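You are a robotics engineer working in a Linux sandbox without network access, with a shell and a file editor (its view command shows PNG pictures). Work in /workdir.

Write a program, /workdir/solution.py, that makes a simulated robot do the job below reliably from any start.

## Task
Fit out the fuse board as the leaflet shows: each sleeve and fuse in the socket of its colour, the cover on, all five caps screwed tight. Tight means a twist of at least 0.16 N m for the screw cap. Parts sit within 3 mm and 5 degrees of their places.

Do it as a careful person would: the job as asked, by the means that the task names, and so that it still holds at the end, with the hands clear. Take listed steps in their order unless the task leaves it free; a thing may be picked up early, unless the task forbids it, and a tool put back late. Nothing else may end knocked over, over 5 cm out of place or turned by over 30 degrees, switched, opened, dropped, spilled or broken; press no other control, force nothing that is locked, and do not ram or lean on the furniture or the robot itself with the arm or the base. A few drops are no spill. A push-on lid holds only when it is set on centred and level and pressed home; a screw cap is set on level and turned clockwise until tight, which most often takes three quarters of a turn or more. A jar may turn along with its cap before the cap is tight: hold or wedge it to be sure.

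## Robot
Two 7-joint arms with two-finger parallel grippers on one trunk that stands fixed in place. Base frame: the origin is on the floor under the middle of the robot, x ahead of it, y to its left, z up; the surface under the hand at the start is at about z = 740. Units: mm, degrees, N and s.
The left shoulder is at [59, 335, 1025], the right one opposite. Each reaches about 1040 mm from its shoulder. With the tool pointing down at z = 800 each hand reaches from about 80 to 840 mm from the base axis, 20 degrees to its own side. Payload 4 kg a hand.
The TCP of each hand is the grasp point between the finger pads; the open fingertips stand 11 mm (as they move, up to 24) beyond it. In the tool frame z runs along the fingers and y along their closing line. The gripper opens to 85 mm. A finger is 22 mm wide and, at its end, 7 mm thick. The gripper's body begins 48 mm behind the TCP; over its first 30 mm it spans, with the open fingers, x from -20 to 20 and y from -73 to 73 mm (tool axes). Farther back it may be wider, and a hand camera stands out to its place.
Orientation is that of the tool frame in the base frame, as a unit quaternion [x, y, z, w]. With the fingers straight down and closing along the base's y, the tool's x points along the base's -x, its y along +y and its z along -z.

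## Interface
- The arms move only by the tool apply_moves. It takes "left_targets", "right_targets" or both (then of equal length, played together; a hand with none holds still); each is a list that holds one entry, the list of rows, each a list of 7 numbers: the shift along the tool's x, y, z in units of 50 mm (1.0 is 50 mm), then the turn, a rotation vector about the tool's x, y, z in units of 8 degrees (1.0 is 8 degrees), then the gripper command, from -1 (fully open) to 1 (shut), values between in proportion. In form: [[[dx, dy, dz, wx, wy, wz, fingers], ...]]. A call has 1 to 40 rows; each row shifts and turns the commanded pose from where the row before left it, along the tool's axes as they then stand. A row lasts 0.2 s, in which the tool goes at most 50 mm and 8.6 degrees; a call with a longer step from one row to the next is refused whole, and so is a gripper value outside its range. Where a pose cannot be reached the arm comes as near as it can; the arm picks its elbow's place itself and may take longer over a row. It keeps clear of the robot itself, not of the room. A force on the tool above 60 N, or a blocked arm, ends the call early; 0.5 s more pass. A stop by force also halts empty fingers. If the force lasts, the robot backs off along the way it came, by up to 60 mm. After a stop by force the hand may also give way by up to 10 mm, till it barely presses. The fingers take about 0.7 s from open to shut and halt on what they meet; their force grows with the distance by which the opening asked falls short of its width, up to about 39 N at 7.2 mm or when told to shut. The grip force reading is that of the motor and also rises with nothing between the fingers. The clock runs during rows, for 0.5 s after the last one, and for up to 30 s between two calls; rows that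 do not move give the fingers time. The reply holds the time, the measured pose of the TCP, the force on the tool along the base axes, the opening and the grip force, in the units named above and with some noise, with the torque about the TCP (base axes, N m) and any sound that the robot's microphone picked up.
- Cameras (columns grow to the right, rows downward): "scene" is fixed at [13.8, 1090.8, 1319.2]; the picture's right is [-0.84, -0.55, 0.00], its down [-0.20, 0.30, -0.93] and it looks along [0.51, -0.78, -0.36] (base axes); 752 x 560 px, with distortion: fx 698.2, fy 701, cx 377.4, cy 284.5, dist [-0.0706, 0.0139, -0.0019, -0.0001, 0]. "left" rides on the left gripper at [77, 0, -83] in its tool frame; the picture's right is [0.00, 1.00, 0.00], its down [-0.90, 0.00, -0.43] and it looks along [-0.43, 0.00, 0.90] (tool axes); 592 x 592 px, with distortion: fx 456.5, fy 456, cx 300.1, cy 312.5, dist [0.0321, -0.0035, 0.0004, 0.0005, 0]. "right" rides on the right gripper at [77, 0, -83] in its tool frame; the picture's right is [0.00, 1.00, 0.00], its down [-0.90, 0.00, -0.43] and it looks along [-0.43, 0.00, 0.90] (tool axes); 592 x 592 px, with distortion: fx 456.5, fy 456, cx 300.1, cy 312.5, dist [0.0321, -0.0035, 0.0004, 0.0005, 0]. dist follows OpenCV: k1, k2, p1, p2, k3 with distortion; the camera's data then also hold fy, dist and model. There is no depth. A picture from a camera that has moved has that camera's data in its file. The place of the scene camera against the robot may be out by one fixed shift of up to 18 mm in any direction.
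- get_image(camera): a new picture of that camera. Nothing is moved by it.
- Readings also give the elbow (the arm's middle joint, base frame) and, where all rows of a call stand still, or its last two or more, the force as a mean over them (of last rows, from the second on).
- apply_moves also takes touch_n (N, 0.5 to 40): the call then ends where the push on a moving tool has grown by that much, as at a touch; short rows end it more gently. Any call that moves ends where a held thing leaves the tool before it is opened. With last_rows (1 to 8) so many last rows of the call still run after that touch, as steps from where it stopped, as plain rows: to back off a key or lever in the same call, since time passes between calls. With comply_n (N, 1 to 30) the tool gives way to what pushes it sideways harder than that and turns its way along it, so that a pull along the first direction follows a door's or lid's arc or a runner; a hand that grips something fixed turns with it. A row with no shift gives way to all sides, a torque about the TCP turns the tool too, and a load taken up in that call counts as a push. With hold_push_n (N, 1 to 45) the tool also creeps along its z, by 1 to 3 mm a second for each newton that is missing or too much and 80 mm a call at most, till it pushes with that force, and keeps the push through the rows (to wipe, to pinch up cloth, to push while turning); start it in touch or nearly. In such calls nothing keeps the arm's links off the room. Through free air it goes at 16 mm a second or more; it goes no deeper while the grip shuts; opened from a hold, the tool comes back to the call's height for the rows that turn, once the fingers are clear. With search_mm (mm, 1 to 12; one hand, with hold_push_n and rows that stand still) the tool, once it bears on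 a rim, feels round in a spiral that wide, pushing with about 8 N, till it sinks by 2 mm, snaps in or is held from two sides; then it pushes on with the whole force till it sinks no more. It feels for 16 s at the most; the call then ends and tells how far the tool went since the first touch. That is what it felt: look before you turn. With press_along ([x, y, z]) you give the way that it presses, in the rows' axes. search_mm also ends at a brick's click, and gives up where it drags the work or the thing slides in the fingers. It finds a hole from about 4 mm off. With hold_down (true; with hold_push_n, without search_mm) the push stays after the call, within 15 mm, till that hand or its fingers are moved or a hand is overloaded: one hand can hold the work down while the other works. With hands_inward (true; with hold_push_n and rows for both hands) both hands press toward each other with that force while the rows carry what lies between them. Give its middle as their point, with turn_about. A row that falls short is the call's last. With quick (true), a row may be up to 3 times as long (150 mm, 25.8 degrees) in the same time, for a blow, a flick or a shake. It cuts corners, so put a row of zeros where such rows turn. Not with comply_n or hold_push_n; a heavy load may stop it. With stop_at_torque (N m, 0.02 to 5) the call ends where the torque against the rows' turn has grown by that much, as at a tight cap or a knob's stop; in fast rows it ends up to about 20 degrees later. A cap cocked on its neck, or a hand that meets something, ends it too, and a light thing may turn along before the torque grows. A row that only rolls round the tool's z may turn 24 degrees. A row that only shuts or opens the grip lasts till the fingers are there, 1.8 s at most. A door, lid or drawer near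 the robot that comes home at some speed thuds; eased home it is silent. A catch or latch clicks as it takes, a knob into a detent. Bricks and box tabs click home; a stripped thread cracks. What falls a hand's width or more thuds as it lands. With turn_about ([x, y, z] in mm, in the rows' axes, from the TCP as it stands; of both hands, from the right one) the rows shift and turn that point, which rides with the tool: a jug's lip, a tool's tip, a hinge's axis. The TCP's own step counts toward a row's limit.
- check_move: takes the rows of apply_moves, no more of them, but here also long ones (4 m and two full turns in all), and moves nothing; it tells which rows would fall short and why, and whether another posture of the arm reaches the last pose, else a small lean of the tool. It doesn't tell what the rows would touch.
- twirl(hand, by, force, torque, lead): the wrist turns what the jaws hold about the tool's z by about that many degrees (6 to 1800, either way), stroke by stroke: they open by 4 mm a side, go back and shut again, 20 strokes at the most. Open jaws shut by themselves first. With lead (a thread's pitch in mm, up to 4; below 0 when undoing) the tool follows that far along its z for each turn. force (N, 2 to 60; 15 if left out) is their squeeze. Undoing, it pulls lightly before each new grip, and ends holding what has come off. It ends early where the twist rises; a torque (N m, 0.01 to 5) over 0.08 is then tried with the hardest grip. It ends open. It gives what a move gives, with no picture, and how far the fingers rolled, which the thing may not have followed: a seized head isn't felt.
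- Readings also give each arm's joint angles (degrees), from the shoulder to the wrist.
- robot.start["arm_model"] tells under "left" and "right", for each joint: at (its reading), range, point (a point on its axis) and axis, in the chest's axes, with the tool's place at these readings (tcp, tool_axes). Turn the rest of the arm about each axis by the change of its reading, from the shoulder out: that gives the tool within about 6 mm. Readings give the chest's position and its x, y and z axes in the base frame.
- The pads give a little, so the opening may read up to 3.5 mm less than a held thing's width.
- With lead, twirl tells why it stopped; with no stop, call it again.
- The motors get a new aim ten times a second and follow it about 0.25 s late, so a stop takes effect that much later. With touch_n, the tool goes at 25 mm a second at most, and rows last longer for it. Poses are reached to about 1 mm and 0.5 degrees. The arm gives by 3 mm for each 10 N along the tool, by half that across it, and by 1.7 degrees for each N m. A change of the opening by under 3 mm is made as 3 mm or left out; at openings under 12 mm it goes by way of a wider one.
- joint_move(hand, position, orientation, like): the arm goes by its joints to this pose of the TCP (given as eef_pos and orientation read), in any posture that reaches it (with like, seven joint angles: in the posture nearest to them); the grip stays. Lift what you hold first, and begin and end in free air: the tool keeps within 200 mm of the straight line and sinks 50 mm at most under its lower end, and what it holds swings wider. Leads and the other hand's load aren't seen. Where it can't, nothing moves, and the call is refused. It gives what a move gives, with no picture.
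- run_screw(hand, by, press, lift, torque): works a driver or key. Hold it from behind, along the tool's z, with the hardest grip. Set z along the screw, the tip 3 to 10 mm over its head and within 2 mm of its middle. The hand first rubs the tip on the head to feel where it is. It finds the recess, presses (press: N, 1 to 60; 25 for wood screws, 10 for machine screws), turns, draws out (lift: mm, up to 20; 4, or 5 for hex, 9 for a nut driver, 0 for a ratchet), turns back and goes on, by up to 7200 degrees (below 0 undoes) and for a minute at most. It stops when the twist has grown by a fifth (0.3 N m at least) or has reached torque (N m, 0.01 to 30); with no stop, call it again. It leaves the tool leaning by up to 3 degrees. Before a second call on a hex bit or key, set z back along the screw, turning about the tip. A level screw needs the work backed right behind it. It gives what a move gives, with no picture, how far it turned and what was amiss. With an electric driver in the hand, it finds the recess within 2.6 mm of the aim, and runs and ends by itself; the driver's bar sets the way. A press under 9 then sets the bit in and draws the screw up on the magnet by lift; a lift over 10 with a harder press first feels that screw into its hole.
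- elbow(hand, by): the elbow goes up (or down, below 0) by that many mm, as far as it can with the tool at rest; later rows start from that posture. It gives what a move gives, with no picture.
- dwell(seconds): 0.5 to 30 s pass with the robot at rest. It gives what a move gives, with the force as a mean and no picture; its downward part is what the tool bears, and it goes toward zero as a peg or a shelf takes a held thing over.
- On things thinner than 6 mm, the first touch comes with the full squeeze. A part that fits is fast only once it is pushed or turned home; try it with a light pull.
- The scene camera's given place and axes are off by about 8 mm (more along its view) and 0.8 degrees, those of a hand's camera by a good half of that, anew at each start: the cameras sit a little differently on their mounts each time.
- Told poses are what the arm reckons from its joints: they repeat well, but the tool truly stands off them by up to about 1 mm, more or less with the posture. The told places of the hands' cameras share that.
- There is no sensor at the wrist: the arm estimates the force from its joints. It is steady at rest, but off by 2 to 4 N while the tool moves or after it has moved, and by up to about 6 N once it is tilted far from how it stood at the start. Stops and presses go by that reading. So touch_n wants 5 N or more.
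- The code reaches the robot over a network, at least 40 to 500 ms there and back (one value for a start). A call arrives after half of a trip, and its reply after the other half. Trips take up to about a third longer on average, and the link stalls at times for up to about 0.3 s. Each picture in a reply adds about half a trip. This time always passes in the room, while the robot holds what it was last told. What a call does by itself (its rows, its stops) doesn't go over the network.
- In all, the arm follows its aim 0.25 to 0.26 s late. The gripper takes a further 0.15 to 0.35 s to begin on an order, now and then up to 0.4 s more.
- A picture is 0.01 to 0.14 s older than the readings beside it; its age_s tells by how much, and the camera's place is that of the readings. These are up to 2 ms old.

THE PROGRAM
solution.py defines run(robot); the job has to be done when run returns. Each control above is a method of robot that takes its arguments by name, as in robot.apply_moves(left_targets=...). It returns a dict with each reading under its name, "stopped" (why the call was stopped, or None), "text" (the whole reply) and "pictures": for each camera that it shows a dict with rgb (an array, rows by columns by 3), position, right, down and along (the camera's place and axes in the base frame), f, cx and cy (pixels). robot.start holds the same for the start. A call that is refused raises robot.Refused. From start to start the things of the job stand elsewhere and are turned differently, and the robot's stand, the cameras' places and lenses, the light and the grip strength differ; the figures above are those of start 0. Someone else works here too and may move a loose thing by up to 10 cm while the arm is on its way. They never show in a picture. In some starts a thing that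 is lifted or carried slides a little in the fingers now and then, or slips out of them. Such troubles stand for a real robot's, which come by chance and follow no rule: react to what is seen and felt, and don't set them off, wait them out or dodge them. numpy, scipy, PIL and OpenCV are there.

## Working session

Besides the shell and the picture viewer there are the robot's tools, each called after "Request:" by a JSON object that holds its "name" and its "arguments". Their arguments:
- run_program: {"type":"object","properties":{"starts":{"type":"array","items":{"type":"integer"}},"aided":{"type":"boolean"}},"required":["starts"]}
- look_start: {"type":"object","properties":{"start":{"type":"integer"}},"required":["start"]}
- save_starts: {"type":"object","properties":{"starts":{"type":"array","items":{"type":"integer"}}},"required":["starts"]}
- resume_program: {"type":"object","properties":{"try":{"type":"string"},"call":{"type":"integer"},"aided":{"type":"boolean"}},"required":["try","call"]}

Start 0 reads:
time: 0.0
left_eef_pos: [428.6, 167.2, 1098.1]
left_orientation: [-0.001, 1.0, 0.0, 0.0]
left_force: [0.0, 0.0, 0.0]
left_torque: [0.0, 0.0, 0.0]
left_grip_width: 85.1
left_grip_force: 0.0
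left_joint angles: [-12.5, 18.7, -51.2, 81.6, 14.5, 86.5, 141.9]
left_elbow: [185.0, 365.9, 1425.0]
right_eef_pos: [477.1, -260.8, 1026.3]
right_orientation: [0.0, 1.0, 0.001, 0.001]
right_force: [0.0, 0.0, 0.0]
right_torque: [0.0, 0.0, 0.0]
right_grip_width: 85.1
right_grip_force: 0.1
right_joint angles: [-35.9, 37.7, -79.4, 88.6, 37.1, 84.5, 135.2]
right_elbow: [257.9, -486.8, 1360.9]
chest position: [-0.0, -0.1, 1024.9]
chest axes: [[1.0, 0.0004, 0.0], [-0.0004, 1.0, 0.0], [0.0, 0.0, 1.0]]
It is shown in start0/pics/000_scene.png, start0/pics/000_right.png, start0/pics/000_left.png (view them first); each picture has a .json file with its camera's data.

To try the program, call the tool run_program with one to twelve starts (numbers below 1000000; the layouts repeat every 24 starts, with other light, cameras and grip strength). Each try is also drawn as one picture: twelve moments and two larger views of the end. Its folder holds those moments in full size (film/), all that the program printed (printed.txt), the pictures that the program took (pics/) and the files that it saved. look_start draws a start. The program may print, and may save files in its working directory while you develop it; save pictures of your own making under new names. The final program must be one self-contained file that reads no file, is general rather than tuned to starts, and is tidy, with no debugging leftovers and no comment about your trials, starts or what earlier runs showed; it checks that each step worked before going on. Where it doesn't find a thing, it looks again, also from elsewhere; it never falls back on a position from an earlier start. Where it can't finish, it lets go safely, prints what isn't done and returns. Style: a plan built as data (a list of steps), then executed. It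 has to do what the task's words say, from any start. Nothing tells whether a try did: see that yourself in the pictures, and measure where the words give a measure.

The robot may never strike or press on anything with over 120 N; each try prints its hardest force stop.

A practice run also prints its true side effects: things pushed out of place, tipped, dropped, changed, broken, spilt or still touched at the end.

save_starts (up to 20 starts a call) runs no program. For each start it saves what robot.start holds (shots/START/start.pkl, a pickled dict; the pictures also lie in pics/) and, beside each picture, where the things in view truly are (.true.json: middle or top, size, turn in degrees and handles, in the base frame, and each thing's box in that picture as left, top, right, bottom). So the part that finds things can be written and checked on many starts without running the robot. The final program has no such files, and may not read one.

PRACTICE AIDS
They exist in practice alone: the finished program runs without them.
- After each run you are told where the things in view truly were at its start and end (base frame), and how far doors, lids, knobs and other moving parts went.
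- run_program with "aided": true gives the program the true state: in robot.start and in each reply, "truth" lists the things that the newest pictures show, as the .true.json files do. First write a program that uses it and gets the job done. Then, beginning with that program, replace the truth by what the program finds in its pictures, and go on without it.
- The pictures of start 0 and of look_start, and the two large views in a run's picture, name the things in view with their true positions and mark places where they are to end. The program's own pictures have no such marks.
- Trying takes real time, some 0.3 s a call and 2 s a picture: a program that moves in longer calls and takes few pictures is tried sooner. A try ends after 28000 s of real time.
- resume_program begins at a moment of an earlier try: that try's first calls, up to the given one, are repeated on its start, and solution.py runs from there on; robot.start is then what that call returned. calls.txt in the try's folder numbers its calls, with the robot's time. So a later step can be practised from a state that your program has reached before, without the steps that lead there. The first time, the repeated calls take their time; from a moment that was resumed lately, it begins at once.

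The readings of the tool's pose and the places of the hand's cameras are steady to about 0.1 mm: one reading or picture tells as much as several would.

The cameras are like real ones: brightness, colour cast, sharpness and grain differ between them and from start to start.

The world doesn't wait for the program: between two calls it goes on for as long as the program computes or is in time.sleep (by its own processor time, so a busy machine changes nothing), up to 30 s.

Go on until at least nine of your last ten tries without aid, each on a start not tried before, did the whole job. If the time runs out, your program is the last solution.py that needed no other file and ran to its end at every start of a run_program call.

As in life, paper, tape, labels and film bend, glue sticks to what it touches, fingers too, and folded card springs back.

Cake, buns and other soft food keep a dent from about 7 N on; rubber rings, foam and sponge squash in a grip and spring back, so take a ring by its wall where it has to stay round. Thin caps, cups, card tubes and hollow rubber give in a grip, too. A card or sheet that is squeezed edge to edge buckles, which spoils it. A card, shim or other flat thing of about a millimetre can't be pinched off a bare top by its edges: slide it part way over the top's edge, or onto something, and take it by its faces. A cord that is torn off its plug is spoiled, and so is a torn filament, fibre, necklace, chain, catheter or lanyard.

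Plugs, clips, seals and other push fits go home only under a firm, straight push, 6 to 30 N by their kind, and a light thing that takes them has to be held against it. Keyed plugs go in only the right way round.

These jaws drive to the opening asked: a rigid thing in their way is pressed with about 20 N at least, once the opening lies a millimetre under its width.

```bash
cd /workdir; ls -laR . | head -50; cat start0/pics/*.json; nproc; free -g; python3 -V; python3 -c "import cv2, scipy, numpy; print(cv2.__version__, scipy.__version__, numpy.__version__)"
```

```text
.:
total 16
drwxr-xr-x  4 agent agent 4096 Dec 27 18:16 .
drwxr-xr-x 22 root  root  4096 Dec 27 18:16 ..
drwxr-xr-x  2 agent agent 4096 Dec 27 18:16 pics
drwxr-xr-x  3 agent agent 4096 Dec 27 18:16 start0

./pics:
total 8
drwxr-xr-x 2 agent agent 4096 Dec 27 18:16 .
drwxr-xr-x 4 agent agent 4096 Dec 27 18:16 ..

./start0:
total 12
drwxr-xr-x 3 agent agent 4096 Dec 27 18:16 .
drwxr-xr-x 4 agent agent 4096 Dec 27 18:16 ..
drwxr-xr-x 2 agent agent 4096 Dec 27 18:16 pics

./start0/pics:
total 1492
drwxr-xr-x 2 agent agent   4096 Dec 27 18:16 .
drwxr-xr-x 3 agent agent   4096 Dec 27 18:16 ..
-rw-r--r-- 1 agent agent    268 Jan  1  1970 000_left.json
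-rw-r--r-- 1 agent agent 406869 Jan  1  1970 000_left.png
-rw-r--r-- 1 agent agent    273 Jan  1  1970 000_right.json
-rw-r--r-- 1 agent agent 435210 Jan  1  1970 000_right.png
-rw-r--r-- 1 agent agent    276 Jan  1  1970 000_scene.json
-rw-r--r-- 1 agent agent 657391 Jan  1  1970 000_scene.png
{"position": [350.5, 168.0, 1181.3], "right": [-0.0009, 1.0, -0.0003], "down": [0.902, 0.0009, 0.432], "along": [0.432, 0.0002, -0.902], "f": 456.5, "cx": 300.1, "cy": 312.5, "fy": 456.0, "dist": [0.0321, -0.0035, 0.0004, 0.0005, 0], "model": "radial", "age_s": 0.044}{"position": [400.9, -260.6, 1109.2], "right": [-0.0003, 1.0, 0.0023], "down": [0.9017, -0.0006, 0.4323], "along": [0.4323, 0.0022, -0.9017], "f": 456.5, "cx": 300.1, "cy": 312.5, "fy": 456.0, "dist": [0.0321, -0.0035, 0.0004, 0.0005, 0], "model": "radial", "age_s": 0.031}{"position": [13.8, 1090.8, 1319.2], "right": [-0.837, -0.5472, 0.0], "down": [-0.1991, 0.3046, -0.9314], "along": [0.5097, -0.7796, -0.3639], "f": 698.2, "cx": 377.4, "cy": 284.5, "fy": 701.0, "dist": [-0.0706, 0.0139, -0.0019, -0.0001, 0], "model": "radial", "age_s": 0.041}2
               total        used        free      shared  buff/cache   available
Mem:               3           0           3           0           0           3
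Swap:              0           0           0
Python 3.13.15
4.12.0 1.16.1 2.3.5
```

View /workdir/start0/pics/000_scene.png

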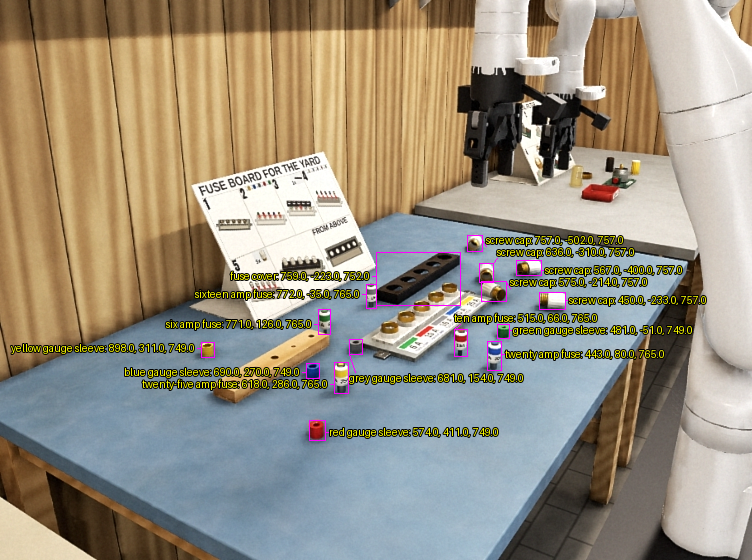

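View /workdir/start0/pics/000_right.png

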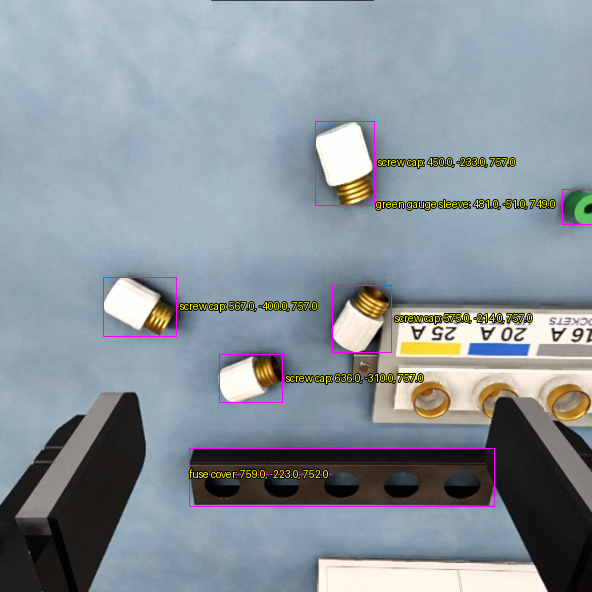

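View /workdir/start0/pics/000_left.png

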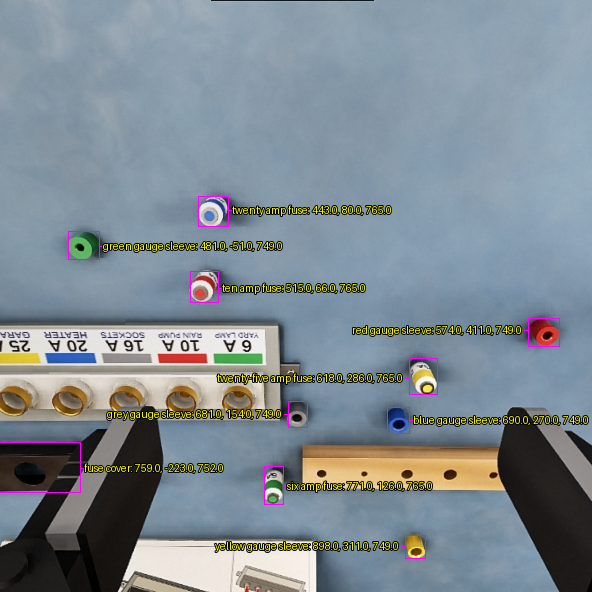

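Request:
{"name": "save_starts", "arguments": {"starts": [0,1,2,3,4,5,6,7,8,9,10,11,12,13,14,15,16,17,18,19]}}

```text
shots/0: start.pkl, pics/000_scene.true.json, pics/000_right.true.json, pics/000_left.true.json
shots/1: start.pkl, pics/000_scene.true.json, pics/000_right.true.json, pics/000_left.true.json
shots/2: start.pkl, pics/000_scene.true.json, pics/000_right.true.json, pics/000_left.true.json
shots/3: start.pkl, pics/000_scene.true.json, pics/000_right.true.json, pics/000_left.true.json
shots/4: start.pkl, pics/000_scene.true.json, pics/000_right.true.json, pics/000_left.true.json
shots/5: start.pkl, pics/000_scene.true.json, pics/000_right.true.json, pics/000_left.true.json
shots/6: start.pkl, pics/000_scene.true.json, pics/000_right.true.json, pics/000_left.true.json
shots/7: start.pkl, pics/000_scene.true.json, pics/000_right.true.json, pics/000_left.true.json
shots/8: start.pkl, pics/000_scene.true.json, pics/000_right.true.json, pics/000_left.true.json
shots/9: start.pkl, pics/000_scene.true.json, pics/000_right.true.json, pics/000_left.true.json
shots/10: start.pkl, pics/000_scene.true.json, pics/000_right.true.json, pics/000_left.true.json
shots/11: start.pkl, pics/000_scene.true.json, pics/000_right.true.json, pics/000_left.true.json
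shots/12: start.pkl, pics/000_scene.true.json, pics/000_right.true.json, pics/000_left.true.json
shots/13: start.pkl, pics/000_scene.true.json, pics/000_right.true.json, pics/000_left.true.json
shots/14: start.pkl, pics/000_scene.true.json, pics/000_right.true.json, pics/000_left.true.json
shots/15: start.pkl, pics/000_scene.true.json, pics/000_right.true.json, pics/000_left.true.json
shots/16: start.pkl, pics/000_scene.true.json, pics/000_right.true.json, pics/000_left.true.json
shots/17: start.pkl, pics/000_scene.true.json, pics/000_right.true.json, pics/000_left.true.json
shots/18: start.pkl, pics/000_scene.true.json, pics/000_right.true.json, pics/000_left.true.json
shots/19: start.pkl, pics/000_scene.true.json, pics/000_right.true.json, pics/000_left.true.json
```

Request:
{"name": "look_start", "arguments": {"start": 1}}

```text
time: 0.0
left_eef_pos: [466.8, 419.6, 1079.0]
left_orientation: [0.0, 1.0, 0.001, 0.001]
left_force: [0.0, 0.0, 0.0]
left_torque: [0.0, 0.0, 0.0]
left_grip_width: 85.0
left_grip_force: 0.1
left_joint angles: [33.7, 22.9, 69.0, 85.2, -21.3, 86.4, -144.9]
left_elbow: [206.0, 244.1, 1410.0]
right_eef_pos: [453.8, -72.5, 1076.4]
right_orientation: [0.0, 1.0, 0.0, 0.0]
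right_force: [0.0, 0.0, 0.0]
right_torque: [0.0, 0.0, 0.0]
right_grip_width: 85.0
right_grip_force: 0.1
right_joint angles: [22.2, 23.2, -17.3, 72.8, 6.7, 85.1, 141.3]
right_elbow: [213.9, -273.1, 1411.8]
chest position: [-0.1, 0.1, 1024.7]
chest axes: [[1.0, 0.0, 0.0], [0.0, 1.0, 0.0], [0.0, 0.0, 1.0]]
pictures: runs/002_start1/pics/000_scene.png, runs/002_start1/pics/000_right.png, runs/002_start1/pics/000_left.png
```

```bash
cd /workdir; ls shots/0 shots/0/pics; cat shots/0/pics/000_scene.true.json; echo; python3 -c "
import pickle
s=pickle.load(open('shots/0/start.pkl','rb'))
for k,v in s.items():
    if k=='pictures':
        for c,p in v.items(): print(c,{a:(b if a!='rgb' else b.shape) for a,b in p.items()})
    else: print(k,repr(v))
"
```

```text
shots/0:
pics
start.pkl

shots/0/pics:
000_left.json
000_left.png
000_left.true.json
000_right.json
000_right.png
000_right.true.json
000_scene.json
000_scene.png
000_scene.true.json
{"time_s": 0.0, "things": [{"name": "fuse cover", "centre": [759.0, -223.0, 752.0], "size": [302.0, 54.0, 24.0], "yaw": -89.0, "tilt": 0, "foot_top_z": [740.0, 764.0], "box": [376, 252, 460, 305]}, {"name": "green gauge sleeve", "centre": [481.0, -51.0, 749.0], "size": [22.0, 21.0, 19.0], "yaw": 137.0, "tilt": 0, "foot_top_z": [740.0, 759.0], "box": [497, 324, 509, 338]}, {"name": "six amp fuse", "centre": [771.0, 126.0, 765.0], "size": [21.0, 21.0, 50.0], "yaw": 173.0, "tilt": 0, "foot_top_z": [740.0, 790.0], "box": [318, 309, 330, 334]}, {"name": "red gauge sleeve", "centre": [574.0, 411.0, 749.0], "size": [22.0, 21.0, 19.0], "yaw": -102.0, "tilt": 0, "foot_top_z": [740.0, 759.0], "box": [309, 420, 325, 440]}, {"name": "ten amp fuse", "centre": [515.0, 66.0, 765.0], "size": [21.0, 21.0, 50.0], "yaw": -32.0, "tilt": 0, "foot_top_z": [740.0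, 790.0], "box": [454, 329, 467, 356]}, {"name": "grey gauge sleeve", "centre": [681.0, 154.0, 749.0], "size": [22.0, 21.0, 19.0], "yaw": 119.0, "tilt": 0, "foot_top_z": [740.0, 759.0], "box": [349, 339, 362, 354]}, {"name": "sixteen amp fuse", "centre": [772.0, -35.0, 765.0], "size": [21.0, 21.0, 50.0], "yaw": 137.0, "tilt": 0, "foot_top_z": [740.0, 790.0], "box": [366, 284, 376, 308]}, {"name": "blue gauge sleeve", "centre": [690.0, 270.0, 749.0], "size": [22.0, 21.0, 19.0], "yaw": -72.0, "tilt": 0, "foot_top_z": [740.0, 759.0], "box": [306, 363, 319, 378]}, {"name": "twenty amp fuse", "centre": [443.0, 80.0, 765.0], "size": [21.0, 21.0, 50.0], "yaw": -103.0, "tilt": 0, "foot_top_z": [740.0, 790.0], "box": [487, 341, 501, 370]}, {"name": "yellow gauge sleeve", "centre": [898.0, 311.0, 749.0], "size": [22.0, 21.0, 19.0], "yaw": 99.0, "tilt": 0, "foot_top_z": [740.0, 759.0], "box": [201, 342, 214, 357]}, {"name": "twenty-five amp fuse", "centre": [618.0, 286.0, 765.0], "size": [21.0, 21.0, 50.0], "yaw": -104.0, "tilt": 0, "foot_top_z": [740.0, 790.0], "box": [334, 362, 348, 393]}, {"name": "screw cap", "centre": [567.0, -400.0, 757.0], "size": [34.0, 34.0, 50.0], "yaw": -168.0, "tilt": 90, "foot_top_z": [740.0, 774.0], "box": [516, 260, 541, 275]}, {"name": "screw cap", "centre": [450.0, -233.0, 757.0], "size": [34.0, 34.0, 50.0], "yaw": 156.0, "tilt": 90, "foot_top_z": [740.0, 774.0], "box": [539, 292, 565, 309]}, {"name": "screw cap", "centre": [636.0, -310.0, 757.0], "size": [34.0, 34.0, 50.0], "yaw": -111.0, "tilt": 90, "foot_top_z": [740.0, 774.0], "box": [479, 263, 493, 282]}, {"name": "screw cap", "centre": [575.0, -214.0, 757.0], "size": [34.0, 34.0, 50.0], "yaw": -71.0, "tilt": 90, "foot_top_z": [740.0, 774.0], "box": [481, 281, 506, 301]}, {"name": "screw cap",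 "centre": [757.0, -502.0, 757.0], "size": [34.0, 34.0, 50.0], "yaw": -119.0, "tilt": 90, "foot_top_z": [740.0, 774.0], "box": [467, 235, 482, 251]}]}
stopped None
text 'time: 0.0\nleft_eef_pos: [428.6, 167.2, 1098.1]\nleft_orientation: [-0.001, 1.0, 0.0, 0.0]\nleft_force: [0.0, 0.0, 0.0]\nleft_torque: [0.0, 0.0, 0.0]\nleft_grip_width: 85.1\nleft_grip_force: 0.0\nleft_joint angles: [-12.5, 18.7, -51.2, 81.6, 14.5, 86.5, 141.9]\nleft_elbow: [185.0, 365.9, 1425.0]\nright_eef_pos: [477.1, -260.8, 1026.3]\nright_orientation: [0.0, 1.0, 0.001, 0.001]\nright_force: [0.0, 0.0, 0.0]\nright_torque: [0.0, 0.0, 0.0]\nright_grip_width: 85.1\nright_grip_force: 0.1\nright_joint angles: [-35.9, 37.7, -79.4, 88.6, 37.1, 84.5, 135.2]\nright_elbow: [257.9, -486.8, 1360.9]\nchest position: [-0.0, -0.1, 1024.9]\nchest axes: [[1.0, 0.0004, 0.0], [-0.0004, 1.0, 0.0], [0.0, 0.0, 1.0]]'
time 0.0
left_eef_pos [428.6, 167.2, 1098.1]
left_orientation [-0.001, 1.0, 0.0, 0.0]
left_force [0.0, 0.0, 0.0]
left_torque [0.0, 0.0, 0.0]
left_grip_width 85.1
left_grip_force 0.0
left_joint angles [-12.5, 18.7, -51.2, 81.6, 14.5, 86.5, 141.9]
left_elbow [185.0, 365.9, 1425.0]
right_eef_pos [477.1, -260.8, 1026.3]
right_orientation [0.0, 1.0, 0.001, 0.001]
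right_force [0.0, 0.0, 0.0]
right_torque [0.0, 0.0, 0.0]
right_grip_width 85.1
right_grip_force 0.1
right_joint angles [-35.9, 37.7, -79.4, 88.6, 37.1, 84.5, 135.2]
right_elbow [257.9, -486.8, 1360.9]
chest position [-0.0, -0.1, 1024.9]
chest axes [[1.0, 0.0004, 0.0], [-0.0004, 1.0, 0.0], [0.0, 0.0, 1.0]]
scene {'position': array([  13.8, 1090.8, 1319.2]), 'right': array([-0.837 , -0.5472,  0.    ]), 'down': array([-0.1991,  0.3046, -0.9314]), 'along': array([ 0.5097, -0.7796, -0.3639]), 'f': 698.2, 'cx': 377.4, 'cy': 284.5, 'fy': 701.0, 'dist': array([-0.0706,  0.0139, -0.0019, -0.0001,  0.    ]), 'model': 'radial', 'age_s': 0.041, 'rgb': (560, 752, 3)}
right {'position': array([ 400.9, -260.6, 1109.2]), 'right': array([-3.0e-04,  1.0e+00,  2.3e-03]), 'down': array([ 9.017e-01, -6.000e-04,  4.323e-01]), 'along': array([ 0.4323,  0.0022, -0.9017]), 'f': 456.5, 'cx': 300.1, 'cy': 312.5, 'fy': 456.0, 'dist': array([ 0.0321, -0.0035,  0.0004,  0.0005,  0.    ]), 'model': 'radial', 'age_s': 0.031, 'rgb': (592, 592, 3)}
left {'position': array([ 350.5,  168. , 1181.3]), 'right': array([-9.e-04,  1.e+00, -3.e-04]), 'down': array([9.02e-01, 9.00e-04, 4.32e-01]), 'along': array([ 4.32e-01,  2.00e-04, -9.02e-01]), 'f': 456.5, 'cx': 300.1, 'cy': 312.5, 'fy': 456.0, 'dist': array([ 0.0321, -0.0035,  0.0004,  0.0005,  0.    ]), 'model': 'radial', 'age_s': 0.044, 'rgb': (592, 592, 3)}
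arm_model {'left': {'at': [-12.49, 18.67, -51.16, 81.61, 14.47, 86.5, 141.9], 'range': [[-175.0, 175.0], [-126.0, 126.0], [-175.0, 175.0], [2.0, 145.0], [-175.0, 175.0], [-117.0, 117.0], [-175.0, 175.0]], 'point': [[60.0, 330.0, -128.4], [58.8, 335.2, 0.0], [123.2, 356.0, 199.3], [185.2, 365.7, 400.2], [345.4, 232.6, 389.2], [428.5, 167.3, 382.8], [428.5, 167.1, 215.4]], 'axis': [[0.0, 0.0, -1.0], [-0.2163, 0.9763, 0.0], [0.3125, 0.0692, 0.9474], [0.5848, 0.7719, -0.2493], [0.7861, -0.6151, -0.0604], [0.6162, 0.7876, 0.0002], [0.0006, -0.0002, -1.0]], 'slides': [False, False, False, False, False, False, False], 'tcp': [428.6, 167.1, 73.3], 'tool_axes': [[-1.0, -0.0009, -0.0006], [-0.0009, 1.0, -0.0002], [0.0006, -0.0002, -1.0]]}, 'right': {'at': [-35.9, 37.72, -79.4, 88.63, 37.12, 84.48, 135.18], 'range': [[-175.0, 175.0], [-126.0, 126.0], [-175.0, 175.0], [2.0, 145.0], [-175.0, 175.0], [-117.0, 117.0], [-175.0, 175.0]], 'point': [[60.0, -330.0, -128.4], [56.8, -334.4, 0.0], [157.4, -415.0, 166.4], [258.3, -486.6, 336.7], [402.1, -336.4, 321.0], [476.7, -261.9, 311.1], [476.9, -261.4, 143.6]], 'axis': [[0.0, 0.0, 1.0], [0.5864, 0.81, 0.0], [-0.4956, 0.3588, -0.791], [-0.5219, 0.605, 0.6013], [-0.7059, -0.7021, 0.0937], [-0.7052, 0.709, 0.0007], [-0.0014, -0.0023, 1.0]], 'slides': [False, False, False, False, False, False, False], 'tcp': [477.1, -261.1, 1.6], 'tool_axes': [[-1.0, -0.0005, -0.0014], [-0.0005, 1.0, 0.0023], [0.0014, 0.0023, -1.0]]}}
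```

View /workdir/runs/002_start1/pics/000_scene.png

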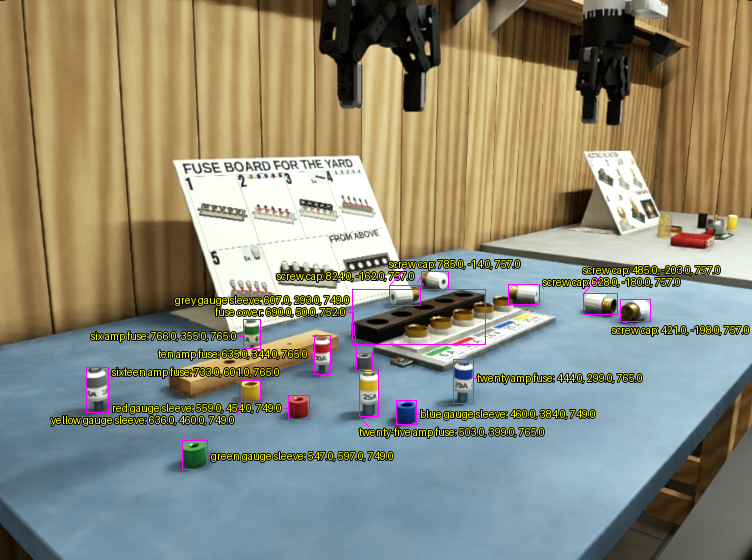

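Request:
{"name": "save_starts", "arguments": {"starts": [20,21,22,23]}}

```text
shots/20: start.pkl, pics/000_scene.true.json, pics/000_right.true.json, pics/000_left.true.json
shots/21: start.pkl, pics/000_scene.true.json, pics/000_right.true.json, pics/000_left.true.json
shots/22: start.pkl, pics/000_scene.true.json, pics/000_right.true.json, pics/000_left.true.json
shots/23: start.pkl, pics/000_scene.true.json, pics/000_right.true.json, pics/000_left.true.json
```

```bash
cd /workdir; mkdir -p dev view; cat > dev/sheet.py <<'E'
import pickle, numpy as np, cv2
for part in range(2):
    rows=[]
    for r in range(4):
        row=[]
        for c in range(3):
            i=part*12+r*3+c
            s=pickle.load(open(f'shots/{i}/start.pkl','rb'))
            im=cv2.resize(s['scene']['rgb'],(600,447),interpolation=cv2.INTER_AREA)[...,::-1].copy()
            cv2.putText(im,str(i),(5,25),0,1,(0,0,255),2)
            row.append(im)
        rows.append(np.hstack(row))
    cv2.imwrite(f'view/sheet{part}.jpg',np.vstack(rows))
E
python3 dev/sheet.py; python3 - <<'E'
import pickle,json,numpy as np
for i in range(24):
    s=pickle.load(open(f'/workdir/shots/{i}/start.pkl','rb'))
    T={}
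    for c in ['scene','left','right']:
        for t in json.load(open(f'/workdir/shots/{i}/pics/000_{c}.true.json'))['things']:
            T[(t['name'],tuple(t['centre']))]=t
    L=list(T.values())
    P=np.array([t['centre'] for t in L])
    cov=[t for t in L if 'cover' in t['name']]
    caps=np.array([t['centre'] for t in L if 'cap' in t['name']])
    oth=np.array([t['centre'] for t in L if 'cap' not in t['name'] and 'cover' not in t['name']])
    print(i,len(L),'z',min(t['foot_top_z'][0] for t in L),'cov',cov[0]['centre'],cov[0]['yaw'],cov[0]['size'],'caps',caps.min(0)[:2],caps.max(0)[:2],'oth',oth.min(0)[:2],oth.max(0)[:2],set(t['tilt'] for t in L if 'cap' in t['name']),set(t['tilt'] for t in L if 'cap' not in t['name']))
    print('    ',s['left_eef_pos'],s['right_eef_pos'],s['scene']['position'],s['left']['f'],s['right']['f'],s['left']['rgb'].shape, s['chest position'])
E
```

```text
0 16 z 740.0 cov [759.0, -223.0, 752.0] -89.0 [302.0, 54.0, 24.0] caps [ 450. -502.] [ 757. -214.] oth [443. -51.] [898. 411.] {90} {0}Traceback (most recent call last):
  File "/workdir/dev/sheet.py", line 9, in <module>
    im=cv2.resize(s['scene']['rgb'],(600,447),interpolation=cv2.INTER_AREA)[...,::-1].copy()
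                  ~^^^^^^^^^
KeyError: 'scene'
Traceback (most recent call last):
  File "<stdin>", line 14, in <module>
KeyError: 'scene'
```

View /workdir/view/sheet0.jpg

```text
The path /workdir/view/sheet0.jpg does not exist. Please provide a valid path.
```

View /workdir/view/sheet1.jpg

```text
The path /workdir/view/sheet1.jpg does not exist. Please provide a valid path.
```

```bash
cd /workdir; sed -i "s/s\['scene'\]/s['pictures']['scene']/" dev/sheet.py
python3 dev/sheet.py; python3 - <<'E'
import pickle,json,numpy as np
for i in range(24):
    s=pickle.load(open(f'/workdir/shots/{i}/start.pkl','rb'))
    T={}
    for c in ['scene','left','right']:
        for t in json.load(open(f'/workdir/shots/{i}/pics/000_{c}.true.json'))['things']:
            T[(t['name'],tuple(t['centre']))]=t
    L=list(T.values())
    P=np.array([t['centre'] for t in L])
    cov=[t for t in L if 'cover' in t['name']]
    caps=np.array([t['centre'] for t in L if 'cap' in t['name']])
    oth=np.array([t['centre'] for t in L if 'cap' not in t['name'] and 'cover' not in t['name']])
    print(i,len(L),'z',min(t['foot_top_z'][0] for t in L),'cov',cov[0]['centre'],cov[0]['yaw'],cov[0]['size'],'caps',caps.min(0)[:2],caps.max(0)[:2],'oth',oth.min(0)[:2],oth.max(0)[:2],set(t['tilt'] for t in L if 'cap' in t['name']),set(t['tilt'] for t in L if 'cap' not in t['name']))
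    p=s['pictures']
    print('    ',s['left_eef_pos'],s['right_eef_pos'],p['scene']['position'],p['left']['f'],p['right']['f'],p['left']['rgb'].shape, s['chest position'])
E
```

```text
0 16 z 740.0 cov [759.0, -223.0, 752.0] -89.0 [302.0, 54.0, 24.0] caps [ 450. -502.] [ 757. -214.] oth [443. -51.] [898. 411.] {90} {0}
     [428.6, 167.2, 1098.1] [477.1, -260.8, 1026.3] [  13.8 1090.8 1319.2] 456.5 456.5 (592, 592, 3) [-0.0, -0.1, 1024.9]
1 16 z 740.0 cov [690.0, 50.0, 752.0] -90.0 [302.0, 54.0, 24.0] caps [ 421. -203.] [824. -14.] oth [444. 293.] [766. 601.] {90} {0}
     [466.8, 419.6, 1079.0] [453.8, -72.5, 1076.4] [  35.   912.1 1054.2] 456.5 456.5 (592, 592, 3) [-0.1, 0.1, 1024.7]
2 16 z 738.0 cov [387.0, -154.0, 752.0] 97.0 [302.0, 54.0, 24.0] caps [ 514. -443.] [783. -76.] oth [ 553. -136.] [808. 451.] {90} {0, 90}
     [505.0, 201.7, 1035.7] [533.5, -244.0, 996.0] [  71.8  827.5 1225.5] 456.5 456.5 (592, 592, 3) [0.0, -0.1, 1025.0]
3 16 z 740.0 cov [707.0, -92.0, 752.0] -91.0 [302.0, 54.0, 24.0] caps [ 431. -511.] [ 862. -222.] oth [382. -37.] [846. 456.] {90} {0}
     [517.7, 164.1, 993.7] [418.6, -188.2, 1075.4] [ -61.8 -849.7 1173.7] 456.5 456.5 (592, 592, 3) [0.0, 0.1, 1024.8]
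4 16 z 740.0 cov [748.0, 31.0, 752.0] -93.0 [302.0, 54.0, 24.0] caps [ 372. -367.] [ 768. -149.] oth [461. -33.] [776. 465.] {90} {0}
     [479.4, 255.5, 1075.3] [522.2, -149.9, 1037.4] [  72.   853.5 1252.2] 456.5 456.5 (592, 592, 3) [0.0, 0.1, 1024.8]
5 16 z 740.0 cov [700.0, -100.0, 752.0] -86.0 [302.0, 54.0, 24.0] caps [ 436. -448.] [ 597. -116.] oth [ 418. -200.] [820. 363.] {90} {0}
     [439.7, 137.1, 1052.3] [496.3, -221.7, 1055.7] [ 302.9  778.6 1123.9] 456.5 456.5 (592, 592, 3) [0.0, -0.2, 1024.6]
6 16 z 740.0 cov [710.0, 22.0, 752.0] -91.0 [302.0, 54.0, 24.0] caps [ 442. -422.] [ 701. -164.] oth [455.   4.] [926. 437.] {90} {0}
     [487.6, 239.9, 1028.4] [525.7, -136.5, 1013.4] [  99.3 -735.  1178. ] 456.5 456.5 (592, 592, 3) [-0.0, -0.1, 1024.8]
7 16 z 740.0 cov [776.0, 93.0, 752.0] 83.0 [302.0, 54.0, 24.0] caps [ 458. -158.] [697.  58.] oth [410. 107.] [824. 515.] {90} {0}
     [477.9, 447.9, 1062.0] [374.7, -31.5, 1046.6] [ -23.8  829.9 1101. ] 456.5 456.5 (592, 592, 3) [0.2, 0.1, 1024.8]
8 16 z 740.0 cov [764.0, 85.0, 752.0] -75.0 [302.0, 54.0, 24.0] caps [ 516. -321.] [759.  27.] oth [412. 178.] [927. 498.] {90} {0}
     [521.3, 348.1, 1051.4] [522.1, -148.9, 999.1] [ 305.3  964.6 1211.9] 456.5 456.5 (592, 592, 3) [-0.1, 0.0, 1024.7]
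9 16 z 740.0 cov [702.0, 118.0, 752.0] -90.0 [302.0, 54.0, 24.0] caps [ 470. -328.] [750. -93.] oth [420.  15.] [792. 464.] {90} {0}
     [467.4, 278.1, 1076.0] [444.0, -119.5, 1057.4] [ 383.5  924.9 1136.7] 456.5 456.5 (592, 592, 3) [-0.1, 0.2, 1024.9]
10 16 z 740.0 cov [764.0, -61.0, 752.0] -84.0 [302.0, 54.0, 24.0] caps [ 501. -456.] [751. -48.] oth [410. -12.] [902. 403.] {90} {0}
     [413.9, 201.6, 1086.9] [546.6, -308.3, 992.6] [ -23.7  718.6 1082.6] 456.5 456.5 (592, 592, 3) [-0.1, 0.0, 1024.8]
11 16 z 740.0 cov [708.0, -51.0, 752.0] -93.0 [302.0, 54.0, 24.0] caps [ 481. -432.] [ 800. -154.] oth [432. 162.] [857. 417.] {90} {0}
     [403.2, 220.3, 1087.2] [502.8, -205.9, 1013.8] [ 189.8  808.5 1075.1] 456.5 456.5 (592, 592, 3) [0.0, 0.1, 1024.9]
12 16 z 735.0 cov [699.0, -67.0, 752.0] -87.0 [302.0, 54.0, 24.0] caps [ 426. -427.] [704. -98.] oth [431. -15.] [816. 383.] {90} {0}
     [488.1, 238.7, 1009.4] [426.7, -171.2, 1080.5] [ -75.7 1021.7 1294.7] 456.5 456.5 (592, 592, 3) [0.1, -0.1, 1024.9]
13 16 z 740.0 cov [760.0, -30.0, 752.0] -89.0 [302.0, 54.0, 24.0] caps [ 493. -410.] [772. -80.] oth [ 439. -116.] [898. 456.] {90} {0}
     [511.6, 182.0, 1047.0] [467.7, -277.1, 1080.4] [ 575.7 -911.3 1178.8] 456.5 456.5 (592, 592, 3) [0.1, 0.0, 1024.8]
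14 16 z 740.0 cov [766.0, 63.0, 752.0] 90.0 [302.0, 54.0, 24.0] caps [ 501. -313.] [ 800. -132.] oth [413.  80.] [860. 525.] {90} {0}
     [474.1, 265.7, 1031.7] [513.0, -179.1, 1047.4] [ -10.4  904.8 1083.4] 456.5 456.5 (592, 592, 3) [0.1, 0.1, 1024.8]
15 16 z 740.0 cov [693.0, 140.0, 752.0] -90.0 [302.0, 54.0, 24.0] caps [ 460. -333.] [762. -26.] oth [340. 153.] [807. 592.] {90} {0}
     [479.0, 256.1, 1016.6] [509.4, -189.8, 1040.4] [ 365.4 1045.1 1152.3] 456.5 456.5 (592, 592, 3) [0.1, 0.0, 1024.8]
16 16 z 733.0 cov [744.0, 86.0, 752.0] -82.0 [302.0, 54.0, 24.0] caps [ 476. -277.] [709. -65.] oth [460. 122.] [842. 574.] {90} {0}
     [421.1, 343.4, 1096.1] [443.8, -118.2, 1050.8] [ 180.7 1316.  1419.2] 456.5 456.5 (592, 592, 3) [-0.1, 0.1, 1024.9]
17 16 z 740.0 cov [461.0, -258.0, 752.0] -47.0 [302.0, 54.0, 24.0] caps [ 425. -459.] [769. -24.] oth [475.   8.] [881. 388.] {90} {0}
     [530.1, 271.3, 1033.7] [512.5, -181.1, 1044.0] [ 402.4  848.9 1305.3] 456.5 456.5 (592, 592, 3) [-0.0, 0.0, 1024.9]
18 16 z 740.0 cov [704.0, 103.0, 752.0] -96.0 [302.0, 54.0, 24.0] caps [ 579. -315.] [ 729. -109.] oth [442. 170.] [889. 578.] {90} {0}
     [516.0, 386.4, 1046.0] [515.9, -172.1, 1002.8] [ 254.9  940.8 1261.9] 456.5 456.5 (592, 592, 3) [0.1, 0.0, 1024.9]
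19 16 z 740.0 cov [726.0, 22.0, 752.0] -86.0 [302.0, 54.0, 24.0] caps [ 453. -364.] [ 730. -193.] oth [432. 211.] [815. 523.] {90} {0}
     [461.0, 288.6, 1054.1] [439.7, -134.6, 1097.7] [ 307.3 -830.5 1268.7] 456.5 456.5 (592, 592, 3) [0.1, -0.1, 1024.6]
20 16 z 740.0 cov [712.0, -82.0, 752.0] -89.0 [302.0, 54.0, 24.0] caps [ 426. -503.] [ 689. -317.] oth [ 409. -133.] [834. 383.] {90} {0}
     [422.7, 180.6, 1096.4] [475.3, -263.9, 1078.3] [ 260.1  745.8 1270.4] 456.5 456.5 (592, 592, 3) [0.1, 0.1, 1024.7]
21 16 z 740.0 cov [716.0, 24.0, 752.0] -90.0 [302.0, 54.0, 24.0] caps [ 497. -349.] [ 783. -127.] oth [445.   4.] [777. 510.] {90} {0}
     [490.4, 236.4, 1058.3] [495.2, -224.1, 1051.5] [ 159.  -727.2 1269.2] 456.5 456.5 (592, 592, 3) [0.1, 0.0, 1024.8]
22 16 z 740.0 cov [795.0, 58.0, 752.0] -85.0 [302.0, 54.0, 24.0] caps [ 489. -314.] [778. 143.] oth [502. 190.] [897. 630.] {90} {0}
     [465.4, 281.0, 1026.1] [528.1, -127.4, 989.1] [ 188.   989.  1172.4] 456.5 456.5 (592, 592, 3) [0.1, -0.0, 1024.8]
23 16 z 740.0 cov [708.0, 12.0, 752.0] -89.0 [302.0, 54.0, 24.0] caps [ 367. -388.] [770. -25.] oth [387. -28.] [777. 505.] {90} {0}
     [448.9, 306.5, 1085.9] [532.1, -108.6, 995.4] [ 194.8  935.4 1200.6] 456.5 456.5 (592, 592, 3) [0.1, 0.0, 1024.8]
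```

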